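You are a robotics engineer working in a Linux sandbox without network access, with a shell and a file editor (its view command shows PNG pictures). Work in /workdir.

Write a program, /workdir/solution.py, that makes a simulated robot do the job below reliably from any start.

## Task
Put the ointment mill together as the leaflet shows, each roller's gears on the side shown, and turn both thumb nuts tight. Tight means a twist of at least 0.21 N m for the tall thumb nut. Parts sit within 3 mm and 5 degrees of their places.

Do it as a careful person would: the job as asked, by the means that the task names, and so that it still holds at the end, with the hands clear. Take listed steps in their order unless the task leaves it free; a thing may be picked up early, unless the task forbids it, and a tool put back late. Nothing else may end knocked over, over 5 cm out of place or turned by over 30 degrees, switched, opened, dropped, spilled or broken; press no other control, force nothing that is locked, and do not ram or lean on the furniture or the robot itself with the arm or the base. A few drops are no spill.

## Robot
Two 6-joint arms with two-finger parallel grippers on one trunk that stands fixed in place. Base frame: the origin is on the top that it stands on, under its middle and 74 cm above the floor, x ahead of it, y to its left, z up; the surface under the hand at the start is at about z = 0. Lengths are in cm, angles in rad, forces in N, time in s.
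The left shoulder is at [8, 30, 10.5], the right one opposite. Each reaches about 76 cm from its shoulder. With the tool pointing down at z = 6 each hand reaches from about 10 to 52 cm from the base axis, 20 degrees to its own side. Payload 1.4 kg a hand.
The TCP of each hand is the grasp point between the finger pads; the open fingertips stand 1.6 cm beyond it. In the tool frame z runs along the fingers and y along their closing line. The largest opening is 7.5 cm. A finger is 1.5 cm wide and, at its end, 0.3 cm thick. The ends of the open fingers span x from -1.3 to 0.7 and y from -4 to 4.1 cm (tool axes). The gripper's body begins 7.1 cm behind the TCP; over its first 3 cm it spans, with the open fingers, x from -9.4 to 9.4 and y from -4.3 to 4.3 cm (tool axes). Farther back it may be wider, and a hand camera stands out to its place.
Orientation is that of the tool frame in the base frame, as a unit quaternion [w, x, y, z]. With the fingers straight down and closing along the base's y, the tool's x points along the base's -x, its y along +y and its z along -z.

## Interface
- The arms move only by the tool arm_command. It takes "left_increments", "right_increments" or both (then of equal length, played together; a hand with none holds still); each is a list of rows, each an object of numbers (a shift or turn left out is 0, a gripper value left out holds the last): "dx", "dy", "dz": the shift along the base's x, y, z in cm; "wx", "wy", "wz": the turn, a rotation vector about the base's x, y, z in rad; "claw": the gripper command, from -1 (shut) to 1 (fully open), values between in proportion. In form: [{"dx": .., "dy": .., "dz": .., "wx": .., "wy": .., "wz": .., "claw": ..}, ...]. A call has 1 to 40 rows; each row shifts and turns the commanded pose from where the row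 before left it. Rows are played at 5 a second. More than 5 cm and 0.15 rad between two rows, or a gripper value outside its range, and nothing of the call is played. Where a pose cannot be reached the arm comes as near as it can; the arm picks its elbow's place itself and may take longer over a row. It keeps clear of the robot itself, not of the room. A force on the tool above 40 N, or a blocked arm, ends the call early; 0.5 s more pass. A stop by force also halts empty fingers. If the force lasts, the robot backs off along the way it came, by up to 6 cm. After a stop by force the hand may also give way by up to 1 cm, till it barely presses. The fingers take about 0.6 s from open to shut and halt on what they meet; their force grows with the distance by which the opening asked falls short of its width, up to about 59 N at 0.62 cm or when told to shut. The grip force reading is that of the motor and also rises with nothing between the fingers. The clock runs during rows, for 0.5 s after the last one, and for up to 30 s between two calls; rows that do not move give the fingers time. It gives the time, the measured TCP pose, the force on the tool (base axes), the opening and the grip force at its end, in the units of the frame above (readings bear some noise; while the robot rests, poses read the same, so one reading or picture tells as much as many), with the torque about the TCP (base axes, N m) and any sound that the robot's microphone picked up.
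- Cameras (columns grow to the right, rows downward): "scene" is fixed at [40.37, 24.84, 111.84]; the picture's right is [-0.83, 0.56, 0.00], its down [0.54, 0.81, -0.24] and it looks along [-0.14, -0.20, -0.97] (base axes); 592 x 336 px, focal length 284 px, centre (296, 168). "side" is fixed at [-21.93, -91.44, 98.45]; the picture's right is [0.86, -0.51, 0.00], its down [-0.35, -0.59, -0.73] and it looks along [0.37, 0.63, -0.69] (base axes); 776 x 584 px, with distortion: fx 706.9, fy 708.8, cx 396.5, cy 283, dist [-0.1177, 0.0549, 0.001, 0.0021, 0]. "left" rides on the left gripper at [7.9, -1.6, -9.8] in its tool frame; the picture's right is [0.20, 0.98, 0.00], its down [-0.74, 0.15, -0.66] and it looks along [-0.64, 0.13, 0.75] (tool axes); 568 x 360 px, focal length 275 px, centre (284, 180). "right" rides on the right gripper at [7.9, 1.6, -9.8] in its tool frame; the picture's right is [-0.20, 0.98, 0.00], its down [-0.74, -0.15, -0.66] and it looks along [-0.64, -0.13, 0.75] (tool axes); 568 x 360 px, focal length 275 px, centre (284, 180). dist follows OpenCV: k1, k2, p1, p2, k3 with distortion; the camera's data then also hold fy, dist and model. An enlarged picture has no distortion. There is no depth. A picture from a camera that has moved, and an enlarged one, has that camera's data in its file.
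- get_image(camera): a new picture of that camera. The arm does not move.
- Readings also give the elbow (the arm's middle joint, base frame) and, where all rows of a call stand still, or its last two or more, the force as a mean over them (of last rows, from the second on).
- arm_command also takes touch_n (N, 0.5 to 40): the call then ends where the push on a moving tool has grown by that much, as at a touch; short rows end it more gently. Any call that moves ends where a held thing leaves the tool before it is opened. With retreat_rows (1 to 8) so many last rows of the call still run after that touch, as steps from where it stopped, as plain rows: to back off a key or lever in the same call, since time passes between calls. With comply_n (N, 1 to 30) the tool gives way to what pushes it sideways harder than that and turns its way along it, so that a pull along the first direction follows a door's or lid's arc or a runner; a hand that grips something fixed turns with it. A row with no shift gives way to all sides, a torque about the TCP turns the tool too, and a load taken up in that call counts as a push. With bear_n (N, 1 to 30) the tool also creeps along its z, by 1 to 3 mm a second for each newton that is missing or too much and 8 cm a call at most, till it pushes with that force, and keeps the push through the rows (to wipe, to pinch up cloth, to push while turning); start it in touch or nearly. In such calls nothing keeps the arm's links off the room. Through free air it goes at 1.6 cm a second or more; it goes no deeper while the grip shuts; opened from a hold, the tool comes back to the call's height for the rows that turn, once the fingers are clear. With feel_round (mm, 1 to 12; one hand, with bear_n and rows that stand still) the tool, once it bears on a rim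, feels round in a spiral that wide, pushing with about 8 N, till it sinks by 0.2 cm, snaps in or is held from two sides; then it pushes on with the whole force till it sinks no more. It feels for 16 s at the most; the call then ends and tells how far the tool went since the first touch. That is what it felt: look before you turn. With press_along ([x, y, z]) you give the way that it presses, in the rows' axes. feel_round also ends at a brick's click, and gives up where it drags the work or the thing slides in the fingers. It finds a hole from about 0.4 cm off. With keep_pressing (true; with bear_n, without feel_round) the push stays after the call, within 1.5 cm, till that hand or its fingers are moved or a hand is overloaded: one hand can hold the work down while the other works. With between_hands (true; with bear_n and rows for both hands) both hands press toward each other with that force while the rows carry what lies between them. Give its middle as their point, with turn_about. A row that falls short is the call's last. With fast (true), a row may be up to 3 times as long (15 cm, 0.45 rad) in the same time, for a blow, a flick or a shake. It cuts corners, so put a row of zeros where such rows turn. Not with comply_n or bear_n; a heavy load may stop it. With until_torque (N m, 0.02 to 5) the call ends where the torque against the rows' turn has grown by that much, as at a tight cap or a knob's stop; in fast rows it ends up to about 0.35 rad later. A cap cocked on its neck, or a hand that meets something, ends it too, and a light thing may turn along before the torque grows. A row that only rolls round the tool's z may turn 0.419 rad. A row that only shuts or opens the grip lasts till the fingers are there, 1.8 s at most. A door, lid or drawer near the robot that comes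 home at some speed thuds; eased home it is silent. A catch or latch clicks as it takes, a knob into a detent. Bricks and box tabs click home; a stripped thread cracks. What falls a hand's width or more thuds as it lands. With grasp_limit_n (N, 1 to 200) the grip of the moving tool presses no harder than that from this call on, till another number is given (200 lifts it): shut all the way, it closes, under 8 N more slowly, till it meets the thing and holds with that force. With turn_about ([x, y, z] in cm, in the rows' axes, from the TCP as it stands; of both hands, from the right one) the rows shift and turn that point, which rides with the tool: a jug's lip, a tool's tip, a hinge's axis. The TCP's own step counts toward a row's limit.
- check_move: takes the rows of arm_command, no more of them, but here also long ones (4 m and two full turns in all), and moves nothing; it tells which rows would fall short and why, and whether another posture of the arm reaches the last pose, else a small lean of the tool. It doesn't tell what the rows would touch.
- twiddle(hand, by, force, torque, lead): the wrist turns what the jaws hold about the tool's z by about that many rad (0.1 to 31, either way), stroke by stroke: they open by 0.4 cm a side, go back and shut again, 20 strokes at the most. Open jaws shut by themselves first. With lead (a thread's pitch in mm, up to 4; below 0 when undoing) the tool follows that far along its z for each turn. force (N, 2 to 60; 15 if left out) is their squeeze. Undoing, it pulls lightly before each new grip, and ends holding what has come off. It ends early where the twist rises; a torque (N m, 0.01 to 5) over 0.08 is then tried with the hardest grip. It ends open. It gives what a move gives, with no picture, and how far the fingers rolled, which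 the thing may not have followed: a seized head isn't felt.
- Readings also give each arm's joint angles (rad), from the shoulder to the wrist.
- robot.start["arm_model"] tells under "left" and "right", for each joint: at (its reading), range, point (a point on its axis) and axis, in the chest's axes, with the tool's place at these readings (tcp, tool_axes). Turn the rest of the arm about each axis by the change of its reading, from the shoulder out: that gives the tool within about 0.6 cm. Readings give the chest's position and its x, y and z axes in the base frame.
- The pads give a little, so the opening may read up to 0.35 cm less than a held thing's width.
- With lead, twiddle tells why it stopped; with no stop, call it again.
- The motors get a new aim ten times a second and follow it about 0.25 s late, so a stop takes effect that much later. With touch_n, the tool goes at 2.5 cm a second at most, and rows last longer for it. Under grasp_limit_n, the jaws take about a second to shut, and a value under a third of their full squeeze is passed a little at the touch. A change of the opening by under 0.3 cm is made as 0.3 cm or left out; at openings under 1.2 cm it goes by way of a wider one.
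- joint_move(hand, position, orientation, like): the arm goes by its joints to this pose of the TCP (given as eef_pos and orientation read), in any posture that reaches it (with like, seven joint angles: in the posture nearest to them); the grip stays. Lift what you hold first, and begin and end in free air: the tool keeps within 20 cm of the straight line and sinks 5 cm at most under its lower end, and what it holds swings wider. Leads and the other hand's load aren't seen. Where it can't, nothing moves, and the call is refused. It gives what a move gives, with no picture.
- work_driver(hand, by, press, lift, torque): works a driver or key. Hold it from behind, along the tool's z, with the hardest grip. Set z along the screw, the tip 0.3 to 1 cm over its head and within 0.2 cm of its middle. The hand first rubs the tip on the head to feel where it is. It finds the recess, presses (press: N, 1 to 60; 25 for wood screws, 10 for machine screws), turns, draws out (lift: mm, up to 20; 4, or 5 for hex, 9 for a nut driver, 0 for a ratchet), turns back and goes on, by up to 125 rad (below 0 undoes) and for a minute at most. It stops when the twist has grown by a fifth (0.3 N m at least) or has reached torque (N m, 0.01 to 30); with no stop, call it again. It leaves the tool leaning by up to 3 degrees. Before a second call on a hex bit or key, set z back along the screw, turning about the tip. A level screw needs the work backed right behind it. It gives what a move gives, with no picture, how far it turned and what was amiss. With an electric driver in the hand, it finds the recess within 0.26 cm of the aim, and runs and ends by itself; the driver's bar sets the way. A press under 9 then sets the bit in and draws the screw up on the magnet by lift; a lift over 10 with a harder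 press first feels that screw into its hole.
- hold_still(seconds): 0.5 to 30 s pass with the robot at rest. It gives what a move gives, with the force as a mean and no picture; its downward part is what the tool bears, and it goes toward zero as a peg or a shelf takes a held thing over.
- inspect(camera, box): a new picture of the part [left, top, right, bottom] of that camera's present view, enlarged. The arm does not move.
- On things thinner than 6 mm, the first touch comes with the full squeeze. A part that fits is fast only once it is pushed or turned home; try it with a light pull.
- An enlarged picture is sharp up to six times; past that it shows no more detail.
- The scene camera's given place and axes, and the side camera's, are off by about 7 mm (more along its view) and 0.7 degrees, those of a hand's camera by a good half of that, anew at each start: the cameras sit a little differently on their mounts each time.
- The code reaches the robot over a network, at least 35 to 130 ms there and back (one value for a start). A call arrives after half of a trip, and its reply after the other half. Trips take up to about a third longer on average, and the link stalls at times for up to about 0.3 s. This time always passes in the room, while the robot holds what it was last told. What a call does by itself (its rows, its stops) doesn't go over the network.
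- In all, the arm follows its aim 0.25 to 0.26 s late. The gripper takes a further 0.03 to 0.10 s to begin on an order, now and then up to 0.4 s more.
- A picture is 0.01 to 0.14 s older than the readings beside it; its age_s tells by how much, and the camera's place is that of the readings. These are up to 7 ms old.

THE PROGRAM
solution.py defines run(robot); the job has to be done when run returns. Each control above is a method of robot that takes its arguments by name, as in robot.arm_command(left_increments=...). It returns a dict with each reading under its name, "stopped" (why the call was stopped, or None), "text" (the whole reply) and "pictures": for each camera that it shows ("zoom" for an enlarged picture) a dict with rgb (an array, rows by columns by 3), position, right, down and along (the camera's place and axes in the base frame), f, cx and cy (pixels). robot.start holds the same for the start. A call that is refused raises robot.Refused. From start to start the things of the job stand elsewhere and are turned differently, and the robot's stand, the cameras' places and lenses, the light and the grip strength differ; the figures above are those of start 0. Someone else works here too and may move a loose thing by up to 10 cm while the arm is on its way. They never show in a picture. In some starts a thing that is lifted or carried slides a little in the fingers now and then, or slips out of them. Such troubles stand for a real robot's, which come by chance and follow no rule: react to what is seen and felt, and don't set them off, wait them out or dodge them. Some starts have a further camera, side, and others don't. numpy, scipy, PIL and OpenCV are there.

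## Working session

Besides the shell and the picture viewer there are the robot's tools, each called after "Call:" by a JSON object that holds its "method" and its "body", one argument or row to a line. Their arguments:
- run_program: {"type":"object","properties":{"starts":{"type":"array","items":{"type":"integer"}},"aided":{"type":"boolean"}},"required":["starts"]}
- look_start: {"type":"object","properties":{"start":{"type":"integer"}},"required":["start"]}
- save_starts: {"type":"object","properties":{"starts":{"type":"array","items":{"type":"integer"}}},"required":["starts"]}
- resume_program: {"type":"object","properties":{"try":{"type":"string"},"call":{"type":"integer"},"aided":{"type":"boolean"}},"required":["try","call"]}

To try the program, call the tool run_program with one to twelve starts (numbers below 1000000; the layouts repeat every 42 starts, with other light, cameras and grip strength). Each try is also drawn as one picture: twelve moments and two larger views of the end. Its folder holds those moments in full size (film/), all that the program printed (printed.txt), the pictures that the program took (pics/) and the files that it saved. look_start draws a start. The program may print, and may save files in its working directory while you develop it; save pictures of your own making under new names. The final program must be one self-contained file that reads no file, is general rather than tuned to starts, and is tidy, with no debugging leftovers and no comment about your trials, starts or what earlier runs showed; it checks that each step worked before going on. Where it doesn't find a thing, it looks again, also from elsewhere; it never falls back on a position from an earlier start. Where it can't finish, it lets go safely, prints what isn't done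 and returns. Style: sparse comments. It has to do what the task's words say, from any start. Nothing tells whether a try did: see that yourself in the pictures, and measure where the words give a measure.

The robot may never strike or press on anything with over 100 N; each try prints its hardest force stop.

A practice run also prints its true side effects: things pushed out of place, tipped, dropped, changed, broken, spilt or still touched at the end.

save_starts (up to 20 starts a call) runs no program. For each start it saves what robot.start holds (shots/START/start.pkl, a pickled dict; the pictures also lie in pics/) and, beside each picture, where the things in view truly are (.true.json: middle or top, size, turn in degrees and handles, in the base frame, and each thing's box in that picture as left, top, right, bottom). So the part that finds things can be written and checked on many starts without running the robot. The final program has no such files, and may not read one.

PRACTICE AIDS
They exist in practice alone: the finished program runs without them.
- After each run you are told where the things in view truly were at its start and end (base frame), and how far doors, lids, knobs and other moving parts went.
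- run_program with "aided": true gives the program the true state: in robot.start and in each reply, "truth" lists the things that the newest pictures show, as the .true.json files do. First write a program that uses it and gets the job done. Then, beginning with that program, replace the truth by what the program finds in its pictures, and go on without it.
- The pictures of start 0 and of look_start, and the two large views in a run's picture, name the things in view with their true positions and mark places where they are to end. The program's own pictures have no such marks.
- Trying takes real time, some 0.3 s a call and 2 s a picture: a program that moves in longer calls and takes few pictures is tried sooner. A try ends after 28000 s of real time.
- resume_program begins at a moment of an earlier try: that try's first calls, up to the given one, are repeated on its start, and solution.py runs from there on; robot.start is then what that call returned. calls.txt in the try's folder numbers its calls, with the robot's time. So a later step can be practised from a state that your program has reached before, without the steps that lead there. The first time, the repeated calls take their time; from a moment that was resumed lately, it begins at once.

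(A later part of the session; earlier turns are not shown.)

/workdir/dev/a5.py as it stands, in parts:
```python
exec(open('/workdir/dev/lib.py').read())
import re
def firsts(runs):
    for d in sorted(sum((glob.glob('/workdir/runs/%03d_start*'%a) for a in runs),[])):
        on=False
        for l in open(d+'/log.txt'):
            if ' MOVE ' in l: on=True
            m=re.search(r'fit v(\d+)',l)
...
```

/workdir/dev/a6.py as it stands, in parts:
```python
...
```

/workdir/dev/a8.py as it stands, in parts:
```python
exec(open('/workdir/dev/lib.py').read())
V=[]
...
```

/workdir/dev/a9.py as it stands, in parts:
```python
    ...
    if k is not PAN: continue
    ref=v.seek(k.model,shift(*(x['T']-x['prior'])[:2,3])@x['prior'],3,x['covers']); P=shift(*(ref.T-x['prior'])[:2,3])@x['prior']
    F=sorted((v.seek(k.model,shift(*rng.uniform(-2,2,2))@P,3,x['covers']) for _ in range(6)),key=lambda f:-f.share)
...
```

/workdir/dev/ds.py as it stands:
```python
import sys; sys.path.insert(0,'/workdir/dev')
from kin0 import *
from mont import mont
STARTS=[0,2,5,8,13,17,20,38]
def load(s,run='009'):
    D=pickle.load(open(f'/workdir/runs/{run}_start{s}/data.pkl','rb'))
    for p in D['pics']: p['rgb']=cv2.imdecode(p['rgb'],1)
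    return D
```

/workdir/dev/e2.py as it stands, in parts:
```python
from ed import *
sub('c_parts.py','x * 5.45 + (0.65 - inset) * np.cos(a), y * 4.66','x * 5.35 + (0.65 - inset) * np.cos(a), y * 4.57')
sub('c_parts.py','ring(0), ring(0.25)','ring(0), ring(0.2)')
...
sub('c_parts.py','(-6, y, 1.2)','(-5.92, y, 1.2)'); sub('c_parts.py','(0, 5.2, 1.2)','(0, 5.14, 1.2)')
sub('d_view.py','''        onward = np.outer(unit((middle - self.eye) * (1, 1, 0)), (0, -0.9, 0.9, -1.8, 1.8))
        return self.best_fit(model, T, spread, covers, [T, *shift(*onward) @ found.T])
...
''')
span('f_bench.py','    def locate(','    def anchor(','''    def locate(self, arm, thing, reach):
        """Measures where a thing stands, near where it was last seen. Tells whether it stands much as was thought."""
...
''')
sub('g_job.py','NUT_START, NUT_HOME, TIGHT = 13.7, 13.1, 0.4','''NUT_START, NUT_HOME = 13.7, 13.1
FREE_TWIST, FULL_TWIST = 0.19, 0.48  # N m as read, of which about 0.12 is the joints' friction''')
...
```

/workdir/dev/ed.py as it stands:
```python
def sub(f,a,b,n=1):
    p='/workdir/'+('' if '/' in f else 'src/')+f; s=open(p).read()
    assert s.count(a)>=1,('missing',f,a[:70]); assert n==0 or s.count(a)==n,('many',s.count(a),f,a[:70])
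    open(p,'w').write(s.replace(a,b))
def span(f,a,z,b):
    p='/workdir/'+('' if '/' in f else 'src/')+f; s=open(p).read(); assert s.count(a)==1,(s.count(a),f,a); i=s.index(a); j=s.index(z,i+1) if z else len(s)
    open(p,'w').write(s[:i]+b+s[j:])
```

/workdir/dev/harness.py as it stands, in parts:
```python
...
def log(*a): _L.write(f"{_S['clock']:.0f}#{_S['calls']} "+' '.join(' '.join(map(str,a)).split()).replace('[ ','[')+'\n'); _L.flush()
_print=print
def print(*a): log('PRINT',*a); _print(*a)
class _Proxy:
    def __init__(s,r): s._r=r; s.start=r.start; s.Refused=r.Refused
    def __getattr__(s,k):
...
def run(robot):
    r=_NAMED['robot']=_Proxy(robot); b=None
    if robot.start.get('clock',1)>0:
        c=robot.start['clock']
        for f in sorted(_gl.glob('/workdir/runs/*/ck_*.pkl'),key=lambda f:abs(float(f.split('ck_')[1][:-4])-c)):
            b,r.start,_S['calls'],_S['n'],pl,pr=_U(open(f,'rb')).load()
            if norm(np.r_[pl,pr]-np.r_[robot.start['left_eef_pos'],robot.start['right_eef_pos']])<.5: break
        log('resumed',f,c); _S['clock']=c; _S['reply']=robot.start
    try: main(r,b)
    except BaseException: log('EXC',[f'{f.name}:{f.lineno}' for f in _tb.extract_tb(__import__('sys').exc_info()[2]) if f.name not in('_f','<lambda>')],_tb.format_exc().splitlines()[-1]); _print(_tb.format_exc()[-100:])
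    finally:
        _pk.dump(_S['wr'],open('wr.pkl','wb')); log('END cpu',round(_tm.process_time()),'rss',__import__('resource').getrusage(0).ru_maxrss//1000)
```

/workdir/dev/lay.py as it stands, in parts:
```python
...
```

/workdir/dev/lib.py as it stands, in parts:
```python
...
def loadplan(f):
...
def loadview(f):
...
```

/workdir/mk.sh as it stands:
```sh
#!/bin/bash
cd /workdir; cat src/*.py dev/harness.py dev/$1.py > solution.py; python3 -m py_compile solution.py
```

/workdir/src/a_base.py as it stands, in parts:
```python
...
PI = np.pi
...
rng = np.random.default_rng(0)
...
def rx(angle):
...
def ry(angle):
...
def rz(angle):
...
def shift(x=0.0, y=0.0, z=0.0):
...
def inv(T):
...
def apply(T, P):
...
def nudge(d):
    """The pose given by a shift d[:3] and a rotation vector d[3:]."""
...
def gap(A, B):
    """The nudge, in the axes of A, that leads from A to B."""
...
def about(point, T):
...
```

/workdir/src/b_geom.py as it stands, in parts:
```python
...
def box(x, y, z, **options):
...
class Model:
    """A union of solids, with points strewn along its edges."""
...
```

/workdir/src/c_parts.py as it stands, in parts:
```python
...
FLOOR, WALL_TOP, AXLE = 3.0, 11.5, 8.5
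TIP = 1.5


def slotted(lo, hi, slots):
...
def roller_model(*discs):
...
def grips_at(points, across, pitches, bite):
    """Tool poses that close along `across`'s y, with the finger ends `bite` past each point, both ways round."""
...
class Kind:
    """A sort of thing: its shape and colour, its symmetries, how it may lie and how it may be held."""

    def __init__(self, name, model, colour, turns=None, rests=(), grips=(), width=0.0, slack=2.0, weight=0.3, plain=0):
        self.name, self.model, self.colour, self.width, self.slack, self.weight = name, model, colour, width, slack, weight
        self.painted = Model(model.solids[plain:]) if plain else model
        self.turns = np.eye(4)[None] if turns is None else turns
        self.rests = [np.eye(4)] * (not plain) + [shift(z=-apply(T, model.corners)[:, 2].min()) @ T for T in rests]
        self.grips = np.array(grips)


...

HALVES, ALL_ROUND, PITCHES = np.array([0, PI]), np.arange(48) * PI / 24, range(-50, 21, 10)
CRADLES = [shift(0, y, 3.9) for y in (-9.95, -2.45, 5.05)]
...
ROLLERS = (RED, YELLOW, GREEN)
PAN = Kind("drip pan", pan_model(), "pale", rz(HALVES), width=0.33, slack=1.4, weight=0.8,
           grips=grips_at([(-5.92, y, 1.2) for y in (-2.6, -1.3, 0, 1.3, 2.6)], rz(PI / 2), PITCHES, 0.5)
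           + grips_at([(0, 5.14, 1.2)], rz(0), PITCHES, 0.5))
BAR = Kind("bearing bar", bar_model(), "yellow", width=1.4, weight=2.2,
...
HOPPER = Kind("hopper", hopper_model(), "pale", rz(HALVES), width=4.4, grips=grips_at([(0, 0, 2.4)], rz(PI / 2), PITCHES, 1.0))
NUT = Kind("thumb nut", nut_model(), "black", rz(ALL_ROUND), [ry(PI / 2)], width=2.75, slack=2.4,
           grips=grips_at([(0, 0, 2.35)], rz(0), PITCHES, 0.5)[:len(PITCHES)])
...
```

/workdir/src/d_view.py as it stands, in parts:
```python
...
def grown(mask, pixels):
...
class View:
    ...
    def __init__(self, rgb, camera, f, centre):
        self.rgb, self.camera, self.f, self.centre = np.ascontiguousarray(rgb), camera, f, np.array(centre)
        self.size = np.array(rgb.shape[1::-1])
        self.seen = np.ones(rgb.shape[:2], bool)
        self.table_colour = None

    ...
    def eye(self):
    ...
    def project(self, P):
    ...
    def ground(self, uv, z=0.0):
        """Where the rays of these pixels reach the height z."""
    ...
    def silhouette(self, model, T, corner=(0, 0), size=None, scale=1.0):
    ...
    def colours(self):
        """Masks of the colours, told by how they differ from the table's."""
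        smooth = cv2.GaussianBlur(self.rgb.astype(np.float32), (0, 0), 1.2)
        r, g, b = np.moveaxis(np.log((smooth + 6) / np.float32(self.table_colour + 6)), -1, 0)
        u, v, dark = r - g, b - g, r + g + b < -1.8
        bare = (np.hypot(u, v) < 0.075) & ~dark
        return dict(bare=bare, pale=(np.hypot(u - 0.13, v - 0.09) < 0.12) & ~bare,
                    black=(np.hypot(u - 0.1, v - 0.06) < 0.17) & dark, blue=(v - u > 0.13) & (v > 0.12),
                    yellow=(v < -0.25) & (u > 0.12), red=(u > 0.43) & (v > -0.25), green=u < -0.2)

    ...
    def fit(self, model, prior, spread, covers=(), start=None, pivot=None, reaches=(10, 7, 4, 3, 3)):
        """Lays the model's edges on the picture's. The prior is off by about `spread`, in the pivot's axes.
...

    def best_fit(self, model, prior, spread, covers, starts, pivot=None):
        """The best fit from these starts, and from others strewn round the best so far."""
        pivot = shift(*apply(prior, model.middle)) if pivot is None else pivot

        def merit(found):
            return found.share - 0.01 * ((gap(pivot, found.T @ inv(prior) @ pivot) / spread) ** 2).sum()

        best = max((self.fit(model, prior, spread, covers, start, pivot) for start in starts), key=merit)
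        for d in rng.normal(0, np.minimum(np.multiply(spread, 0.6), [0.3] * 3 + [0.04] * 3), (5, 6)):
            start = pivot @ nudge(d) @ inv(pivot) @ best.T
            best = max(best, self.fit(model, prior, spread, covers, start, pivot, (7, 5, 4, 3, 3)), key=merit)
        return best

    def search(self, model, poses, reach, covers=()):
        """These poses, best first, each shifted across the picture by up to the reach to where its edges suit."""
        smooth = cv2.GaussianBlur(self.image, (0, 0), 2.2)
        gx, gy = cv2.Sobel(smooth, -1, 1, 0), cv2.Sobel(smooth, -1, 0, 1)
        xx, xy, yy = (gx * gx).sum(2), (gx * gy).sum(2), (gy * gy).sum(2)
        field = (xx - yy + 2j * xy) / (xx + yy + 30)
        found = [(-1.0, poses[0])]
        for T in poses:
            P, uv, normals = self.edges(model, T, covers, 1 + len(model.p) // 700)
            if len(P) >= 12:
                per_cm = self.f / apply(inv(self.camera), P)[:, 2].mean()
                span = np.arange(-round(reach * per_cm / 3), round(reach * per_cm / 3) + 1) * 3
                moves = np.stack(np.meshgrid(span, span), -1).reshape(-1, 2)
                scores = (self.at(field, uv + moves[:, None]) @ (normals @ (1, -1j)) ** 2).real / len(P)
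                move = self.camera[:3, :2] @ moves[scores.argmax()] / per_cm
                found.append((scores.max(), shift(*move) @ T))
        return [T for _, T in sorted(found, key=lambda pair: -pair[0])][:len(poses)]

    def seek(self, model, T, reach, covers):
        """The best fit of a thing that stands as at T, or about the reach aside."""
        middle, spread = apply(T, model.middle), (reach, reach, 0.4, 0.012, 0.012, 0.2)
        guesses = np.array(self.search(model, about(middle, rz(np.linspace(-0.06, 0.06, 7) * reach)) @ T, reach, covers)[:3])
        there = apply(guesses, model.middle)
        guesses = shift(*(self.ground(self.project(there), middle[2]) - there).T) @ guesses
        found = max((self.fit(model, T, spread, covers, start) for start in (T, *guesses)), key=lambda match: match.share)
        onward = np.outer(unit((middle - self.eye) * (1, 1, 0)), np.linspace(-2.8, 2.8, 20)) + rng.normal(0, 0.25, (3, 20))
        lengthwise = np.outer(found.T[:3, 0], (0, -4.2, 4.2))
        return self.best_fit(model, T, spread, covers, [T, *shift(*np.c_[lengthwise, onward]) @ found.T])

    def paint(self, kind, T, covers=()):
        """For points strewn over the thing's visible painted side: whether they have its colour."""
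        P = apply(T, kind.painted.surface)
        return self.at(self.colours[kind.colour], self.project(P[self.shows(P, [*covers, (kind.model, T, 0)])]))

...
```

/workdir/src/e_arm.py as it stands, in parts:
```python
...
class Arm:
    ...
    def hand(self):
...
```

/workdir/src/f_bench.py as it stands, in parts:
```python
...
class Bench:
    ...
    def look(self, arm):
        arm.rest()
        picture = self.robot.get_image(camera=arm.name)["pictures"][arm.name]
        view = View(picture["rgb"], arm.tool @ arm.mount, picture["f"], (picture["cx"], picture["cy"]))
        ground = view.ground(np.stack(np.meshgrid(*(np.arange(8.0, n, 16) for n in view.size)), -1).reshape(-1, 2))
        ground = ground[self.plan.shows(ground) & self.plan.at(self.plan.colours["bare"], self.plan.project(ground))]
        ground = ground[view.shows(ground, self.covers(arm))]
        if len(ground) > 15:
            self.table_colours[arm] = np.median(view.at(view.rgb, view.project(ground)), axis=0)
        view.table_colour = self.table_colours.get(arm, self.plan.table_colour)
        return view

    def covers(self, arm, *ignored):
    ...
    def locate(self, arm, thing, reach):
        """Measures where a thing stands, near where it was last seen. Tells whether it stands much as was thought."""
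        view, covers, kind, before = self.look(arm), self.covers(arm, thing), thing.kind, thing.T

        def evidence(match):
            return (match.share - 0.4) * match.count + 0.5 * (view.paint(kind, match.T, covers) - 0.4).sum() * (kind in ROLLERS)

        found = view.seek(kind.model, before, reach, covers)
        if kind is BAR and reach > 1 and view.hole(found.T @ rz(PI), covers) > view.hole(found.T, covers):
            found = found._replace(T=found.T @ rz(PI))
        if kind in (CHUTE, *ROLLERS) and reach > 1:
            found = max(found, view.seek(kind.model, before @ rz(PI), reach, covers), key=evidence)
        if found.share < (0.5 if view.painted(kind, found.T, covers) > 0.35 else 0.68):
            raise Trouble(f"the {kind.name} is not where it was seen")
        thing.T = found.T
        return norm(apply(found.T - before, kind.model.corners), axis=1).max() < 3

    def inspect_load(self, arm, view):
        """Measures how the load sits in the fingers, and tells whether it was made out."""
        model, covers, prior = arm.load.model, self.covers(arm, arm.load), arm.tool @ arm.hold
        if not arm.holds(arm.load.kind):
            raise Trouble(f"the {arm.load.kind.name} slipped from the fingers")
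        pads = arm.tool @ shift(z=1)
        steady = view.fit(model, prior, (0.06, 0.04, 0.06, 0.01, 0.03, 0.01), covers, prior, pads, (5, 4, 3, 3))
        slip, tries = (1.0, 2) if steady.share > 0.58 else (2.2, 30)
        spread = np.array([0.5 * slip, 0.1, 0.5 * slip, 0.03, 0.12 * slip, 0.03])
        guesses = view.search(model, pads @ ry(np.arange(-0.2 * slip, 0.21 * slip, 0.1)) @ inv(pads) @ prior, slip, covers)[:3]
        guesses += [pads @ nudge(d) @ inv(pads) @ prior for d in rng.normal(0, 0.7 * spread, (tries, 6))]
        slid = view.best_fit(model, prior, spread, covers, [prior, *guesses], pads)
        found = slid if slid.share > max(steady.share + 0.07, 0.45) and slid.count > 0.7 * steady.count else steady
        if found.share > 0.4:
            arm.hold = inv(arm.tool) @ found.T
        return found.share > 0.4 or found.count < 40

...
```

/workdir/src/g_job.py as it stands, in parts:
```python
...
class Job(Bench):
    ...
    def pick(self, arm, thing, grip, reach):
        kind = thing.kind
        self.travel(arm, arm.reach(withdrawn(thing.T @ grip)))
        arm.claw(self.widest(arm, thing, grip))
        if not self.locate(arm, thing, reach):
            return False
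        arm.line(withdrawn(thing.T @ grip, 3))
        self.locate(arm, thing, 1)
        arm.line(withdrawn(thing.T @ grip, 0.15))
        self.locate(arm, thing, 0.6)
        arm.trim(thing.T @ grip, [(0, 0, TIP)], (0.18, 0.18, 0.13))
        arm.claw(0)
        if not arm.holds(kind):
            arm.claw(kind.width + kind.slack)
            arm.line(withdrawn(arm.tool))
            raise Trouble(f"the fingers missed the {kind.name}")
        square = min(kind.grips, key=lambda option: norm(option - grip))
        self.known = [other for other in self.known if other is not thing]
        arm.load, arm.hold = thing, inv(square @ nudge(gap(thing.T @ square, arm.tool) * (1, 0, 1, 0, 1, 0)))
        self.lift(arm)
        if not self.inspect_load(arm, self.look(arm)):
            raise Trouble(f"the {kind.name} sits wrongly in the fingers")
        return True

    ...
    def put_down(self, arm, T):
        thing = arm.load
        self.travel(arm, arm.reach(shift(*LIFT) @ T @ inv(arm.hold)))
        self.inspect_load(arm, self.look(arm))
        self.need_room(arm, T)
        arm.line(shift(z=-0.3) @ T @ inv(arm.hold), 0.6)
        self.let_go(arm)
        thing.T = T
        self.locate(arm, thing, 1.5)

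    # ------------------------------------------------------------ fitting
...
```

View /workdir/dev/m.png

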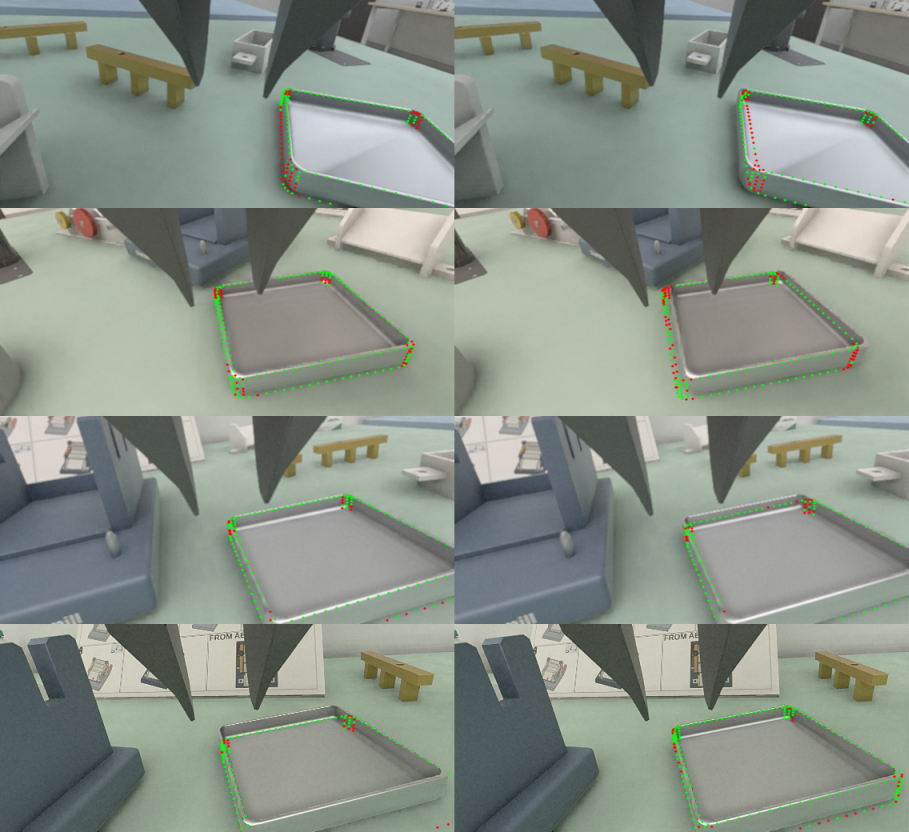

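```bash
cd /workdir/dev && cat > e3.py <<'E'
from ed import *
span('d_view.py','    def best_fit(','    def search(','''    def best_fit(self, model, prior, spread, covers, starts, pivot=None, rounds=5, scatter=0.3, kind=None):
        """The best fit from these starts, and from others strewn round the best so far. With a kind, its colour counts."""
        pivot = shift(*apply(prior, model.middle)) if pivot is None else pivot
        if kind:
            field = np.where(self.colours[kind.colour], 1.0, -1.0) * (~self.colours["black"] | (kind is NUT))
            field /= max(self.silhouette(kind.painted, T).sum() for T in starts) + 2000

        def merit(found):
            colour = field[self.silhouette(kind.painted, found.T)].sum() if kind else 0
            return found.share + colour - 0.01 * ((gap(pivot, found.T @ inv(prior) @ pivot) / spread) ** 2).sum()

        best = max((self.fit(model, prior, spread, covers, start, pivot) for start in starts), key=merit)
        sizes = np.minimum(np.multiply(spread, 0.6), scatter * np.repeat((1, 0.1), 3)) * np.linspace(1.4, 0.4, rounds)[:, None]
        for d in rng.normal(0, sizes):
            start = pivot @ nudge(d) @ inv(pivot) @ best.T
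            best = max(best, self.fit(model, prior, spread, covers, start, pivot, (7, 5, 4, 3, 3)), key=merit)
        return best

''')
span('d_view.py','    def seek(','    def paint(','''    def seek(self, kind, T, reach, covers):
        """The best fit of a thing that stands as at T, or about the reach aside."""
        model, middle, spread = kind.model, apply(T, kind.model.middle), (reach, reach, 0.4, 0.012, 0.012, 0.2)
        guesses = np.array(self.search(model, about(middle, rz(np.linspace(-0.06, 0.06, 7) * reach)) @ T, reach, covers)[:3])
        there = apply(guesses, model.middle)
        guesses = shift(*(self.ground(self.project(there), middle[2]) - there).T) @ guesses
        rough = self.best_fit(model, T, spread, covers, [T, *guesses], rounds=30, scatter=0.9, kind=kind).T
        return self.best_fit(model, T, spread, covers, rough @ shift(np.array([0, -4.2, 4.2])), rounds=10, kind=kind)

''')
sub('f_bench.py','view.seek(kind.model,','view.seek(kind,',2)
span('f_bench.py','        slip, tries =','        found = slid if','''        slip, rounds = (1.0, 6) if steady.share > 0.58 else (2.2, 40)
        spread = (0.5 * slip, 0.1, 0.5 * slip, 0.03, 0.12 * slip, 0.03)
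        guesses = view.search(model, pads @ ry(np.arange(-0.2 * slip, 0.21 * slip, 0.1)) @ inv(pads) @ prior, slip, covers)[:3]
        slid = view.best_fit(model, prior, spread, covers, [prior, *guesses], pads, rounds, 0.35 * slip, arm.load.kind)
''')
for f in('a5','a6','a9'): sub(f'dev/{f}.py','seek(k.model','seek(k',0)
E
python3 e3.py; cd ..; (time python3 dev/a9.py) 2>&1 | sed 's/np.float..//g; s/array//g' | grep -v '^$\|user\|sys' & cat > dev/a10.py <<'E'
exec(open('/workdir/dev/lib.py').read())
rows=[]
for f,p in (('024_start95/plan003',(58.6,5.6,1.5)),('024_start94/plan001',(47.4,41.5,1.4)),('024_start94/plan001',(19,55.9,1.4))):
    plan=loadplan('/workdir/runs/'+f+'.pkl'); u,v=plan.project(np.array(p)).astype(int); S=np.s_[v-30:v+30,u-30:u+30]
    smooth = cv2.GaussianBlur(plan.rgb.astype(np.float32), (0, 0), 1.2)[S]
    r, g, b = np.moveaxis(np.log((smooth + 6) / np.float32(plan.table_colour + 6)), -1, 0); u,v,s=r-g,b-g,r+g+b
    h=np.hypot(u-.13,v-.09)
    M=[(h<.12)&(s<-1.8)&(np.hypot(u,v)>0),plan.colours['black'][S],(s<-1.8)&(h<.12-.08*np.minimum(s+2.2,0)),s<-2.6]
    rows.append(np.hstack([plan.rgb[S][...,::-1]]+[np.uint8(m)[...,None].repeat(3,2)*255 for m in M]))
cv2.imwrite('/workdir/dev/m2.png',cv2.resize(np.vstack(rows),None,fx=2,fy=2,interpolation=cv2.INTER_NEAREST))
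E
python3 dev/a10.py; wait
```

```text
44/v017 0.66 [((0.61), ([-1.9, -2.3, -1. ])), ((0.61), ([-1.9, -2.3, -1. ]))] 2
46/v016 0.71 [((0.52), ([ 0.9,  1. , -0. ]))] 1
52/v018 0.8 [((0.68), ([-0.7, -2.2,  0.3]))] 1
53/v033 0.68 [((0.51), ([-0.1, -1.3, -0.1]))] 1
55/v019 0.76 [((0.76), ([-2. , -0.9,  0.1]))] 1
56/v020 0.72 [((0.53), ([ 1.6,  0.5, -0.5]))] 1
59/v019 0.76 [((0.6), ([-0.1, -0.8, -0.3]))] 1
80/v019 0.79 [((0.76), ([-0.6,  0. ,  0.3])), ((0.75), ([-1.2,  1.1, -0. ])), ((0.75), ([-1.2,  1.1, -0. ]))] 3
89/v019 0.74 [((0.71), ([ 0.5, -0.8, -0.5])), ((0.54), ([ 2.3, -0.3, -0.2])), ((0.54), ([ 2.3, -0.3, -0.2]))] 4
89/v033 0.72 [((0.63), ([ 1.5, -0.2, -0.8])), ((0.6), ([ 1.3, -0.7, -0.6]))] 2
94/v016 0.73 [((0.71), ([-0.5, -1.9, -0. ])), ((0.7), ([-0.7, -2.1,  0.2]))] 2
95/v019 0.73 [((0.54), ([ 0.9, -1. , -0.4]))] 1
real	1m34.996s
```

View /workdir/dev/m2.png

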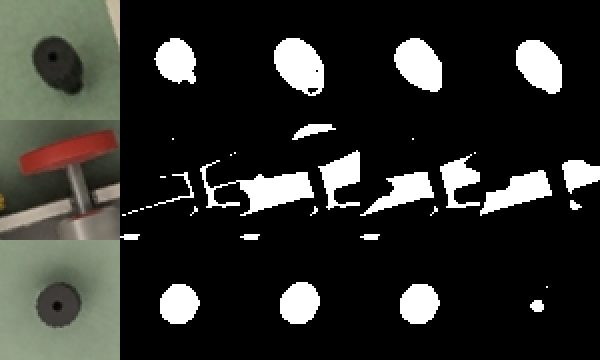

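```bash
cd /workdir/dev && cat > e4.py <<'E'
from ed import *
span('d_view.py','        return dict(bare=bare, pale=','                    yellow=','''        pale = (np.hypot(u - 0.13, v - 0.09) < 0.12) & ~bare
        return dict(bare=bare, pale=pale, black=grown(~grown(~(pale & dark), 2), 5) & dark, blue=(v - u > 0.13) & (v > 0.12),
''')
E
python3 e4.py; cd ..; cat > dev/a11.py <<'E'
exec(open('/workdir/dev/lib.py').read())
ims=[]
for f in('023_start44/v017','024_start80/v019','024_start89/v019','024_start94/v016'):
    v=loadview('/workdir/runs/'+f+'.pkl'); x=v.d['fits'][0]; k=PAN
    ref=v.seek(k,shift(*(x['T']-x['prior'])[:2,3])@x['prior'],3,x['covers']); P=shift(*(ref.T-x['prior'])[:2,3])@x['prior']
    field = np.where(v.colours[k.colour], 1.0, -1.0) * ~v.colours["black"]
    F=[v.seek(k,shift(*rng.uniform(-2,2,2))@P,3,x['covers']) for _ in range(6)]
    print(f,[('%.2f'%f.share,int(field[v.silhouette(k.model,f.T)].sum()/100),int(v.silhouette(k.model,f.T).sum()/100)) for f in F])
    ims.append(np.vstack([v.rgb[::-1,::-1,::-1],np.uint8(field*127+127)[::-1,::-1,None].repeat(3,2)])[::2,::2])
cv2.imwrite('dev/m.png',np.hstack(ims))
E
python3 dev/a11.py
```

```text
023_start44/v017 [('0.61', 197, 220), ('0.61', 197, 220), ('0.54', 205, 215), ('0.60', 197, 220), ('0.61', 198, 220), ('0.61', 197, 220)]
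024_start80/v019 [('0.79', 270, 350), ('0.75', 251, 330), ('0.79', 270, 350), ('0.75', 251, 331), ('0.71', 268, 354), ('0.76', 251, 331)]
024_start89/v019 [('0.71', 50, 149), ('0.71', 50, 149), ('0.63', 67, 135), ('0.71', 50, 149), ('0.70', 50, 149), ('0.62', 70, 129)]
024_start94/v016 [('0.75', 156, 346), ('0.73', 163, 332), ('0.73', 163, 332), ('0.70', 116, 355), ('0.68', 125, 338), ('0.73', 163, 332)]
```

View /workdir/dev/m.png

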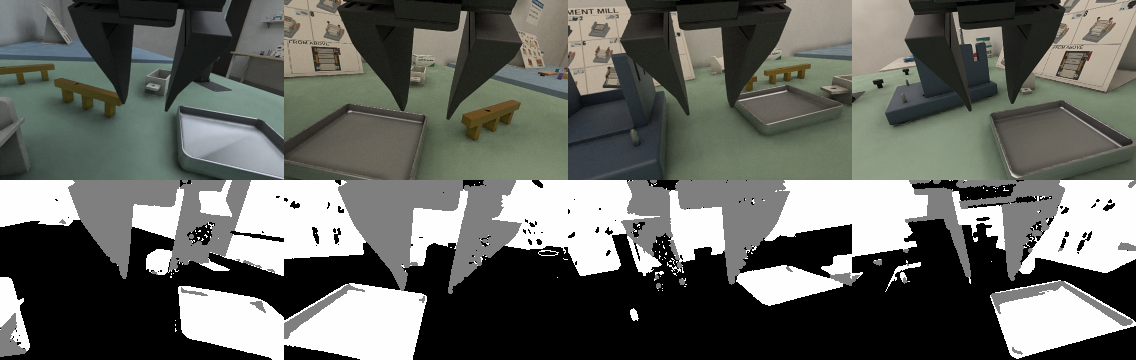

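```bash
cd /workdir/dev && cat > e5.py <<'E'
from ed import *
span('c_parts.py','    def __init__(self, name, model','HALVES, ALL_ROUND, PITCHES =','''    def __init__(self, name, model, colour, turns=UPRIGHT, rests=UPRIGHT, grips=(), width=0.0, slack=2.0, weight=0.3, painted=None):
        self.name, self.model, self.colour, self.width, self.slack, self.weight = name, model, colour, width, slack, weight
        self.turns, self.grips, self.painted = turns, np.array(grips), Model(painted) if painted else model
        self.rests = [shift(z=-apply(T, model.corners)[:, 2].min() * (T[2, 2] < 1 or model.lo[2] < 0)) @ T for T in rests]


def roller(colour, slope, *discs):
    model = roller_model(*discs)
    return Kind(colour + " roller", model, colour, rx(ALL_ROUND), [ry(-slope)], width=4.15, slack=1.7, weight=4.6,
                painted=model.solids[2:], grips=grips_at([(0, 0, 0)], rz(0), range(-50, 11, 5), 0.6))


''')
sub('c_parts.py','TIP = 1.5\n','TIP = 1.5\nUPRIGHT = np.eye(4)[None]\n')
sub('c_parts.py','rz(ALL_ROUND), [ry(PI / 2)], width','rz(ALL_ROUND), ry(HALVES / 2), width')
sub('c_parts.py','slack=1.4, weight=0.8,\n','slack=1.4, weight=0.8,\n           painted=[box((-5.95, 5.95), (-5.15, 5.15), (1.6, 1.75))],\n')
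span('d_view.py','        if kind:\n','        def merit(found):','''        if kind:
            field = np.where(self.colours[kind.colour], 1.0, -1.0) * ~self.fingers
            field /= self.silhouette(kind.painted, prior).sum() + 2000

''')
sub('d_view.py','''        self.seen = np.ones(rgb.shape[:2], bool)
''','''        self.seen, self.fingers = np.ones(rgb.shape[:2], bool), np.zeros(rgb.shape[:2], bool)
''')
sub('f_bench.py','''        ground = view.ground(np.stack(''','''        view.fingers = view.silhouette(arm.hand[1], arm.tool)
        ground = view.ground(np.stack(''')
sub('dev/lib.py',"    return v\n","    c=d['fits'][0]['covers']\n    if c: v.fingers=v.silhouette(*c[0][:2])\n    return v\n")
E
python3 e5.py; cd ..; (time python3 dev/a9.py) 2>&1 | sed 's/np.float..//g; s/array//g' | grep -v '^$\|user\|sys' &  python3 dev/a6.py 24 > /tmp/o1; wait;  sed 's/[0-9]*:q4[0-9]p[0-9]*d[0-9]* *//g; s/[0-9]*:q[0-9]*p[012]\?[0-9]d[0-9]* *//g' /tmp/o1
```

```text
52/v018 0.81 [((0.68), ([-0.7, -2.2,  0.2]))] 1
56/v020 0.72 [((0.63), ([ 0.2,  0.6, -0.3]))] 1
88/v016 0.66 [((0.59), ([-0.2,  0.6, -0.1]))] 1
89/v019 0.74 [((0.72), ([ 0.4, -0.8, -0.4]))] 1
94/v016 0.73 [((0.69), ([-0.3, -1.3, -0.1]))] 1
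real	1m51.813s
changed tart89/v019.pkl drip pan 0.54 0.71
changed tart95/v019.pkl drip pan 0.48 0.73
('drip pan', 0) right 8 of 9 min [0.64 0.99] wrong: 2:q74p98d1
('drip pan', 4) right 8 of 9 min [0.49 0.99] wrong: 
('red roller', 0) right 8 of 8 min [0.76 0.8 ] wrong: 
('red roller', 4) right 4 of 8 min [0.76 0.8 ] wrong: 
('yellow roller', 0) right 8 of 8 min [0.64 0.77] wrong: 
('yellow roller', 4) right 2 of 8 min [0.7  0.88] wrong: 
('green roller', 0) right 8 of 8 min [0.67 0.66] wrong: 
('green roller', 4) right 2 of 8 min [0.71 0.71] wrong: 
('bearing bar', 0) right 21 of 21 min [0.68 0.47] wrong: 
('bearing bar', 4) right 15 of 21 min [0.68 0.46] wrong: 4:q62p67d5 
('hopper', 0) right 8 of 8 min [0.81 0.92] wrong: 
('hopper', 4) right 3 of 8 min [0.82 0.97] wrong: 
('thumb nut', 0) right 16 of 16 min [0.79 0.52] wrong: 
('thumb nut', 4) right 7 of 16 min [0.8  0.53] wrong: 11:q57p93d5
('chute', 0) right 10 of 10 min [0.82 0.91] wrong: 
('chute', 4) right 4 of 10 min [0.45 0.89] wrong: 
```

```bash
cd /workdir/dev && cat > e6.py <<'E'
from ed import *
sub('c_parts.py','shift(z=-apply(T, model.corners)[:, 2].min() * (T[2, 2] < 1 or model.lo[2] < 0))','shift(z=-apply(T, model.corners)[:, 2].min(initial=0))')
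sub('f_bench.py','reach > 1','reach > 2',2)
sub('g_job.py','self.locate(arm, thing, 1)\n','self.locate(arm, thing, 1.5)\n')
sub('g_job.py','self.locate(arm, thing, 0.6)\n','self.locate(arm, thing, 0.7)\n')
E
python3 e6.py; cd ..; python3 dev/t9.py '024*' > /tmp/o1 & python3 dev/t9.py '02[0-3]*' | grep -v '\[\] \[\]'; wait; cat /tmp/o1; ./mk.sh x2
```

```text
8 020 1 [] ['bearing bar 1.1 0'] 2 8s
46 23_ 1 [] ['leaflet 1.1 6'] 2 8s
59 23_ 3 [] ['chute 1.2 0', 'hopper 1.1 0'] 2 7s
101 4_s 1 [] [] 1 9s
80 24_ 3 [] [] 3 10s
86 24_ 1 [] [] 2 10s
88 24_ 1 [] [] 1 9s
89 24_ 3 [] [] 3 9s
94 24_ 1 ['thumb nut'] [] 1 9s
95 24_ 3 [] [] 2 8s
97 24_ 1 [] ['bearing bar 1.0 0'] 1 9s
```

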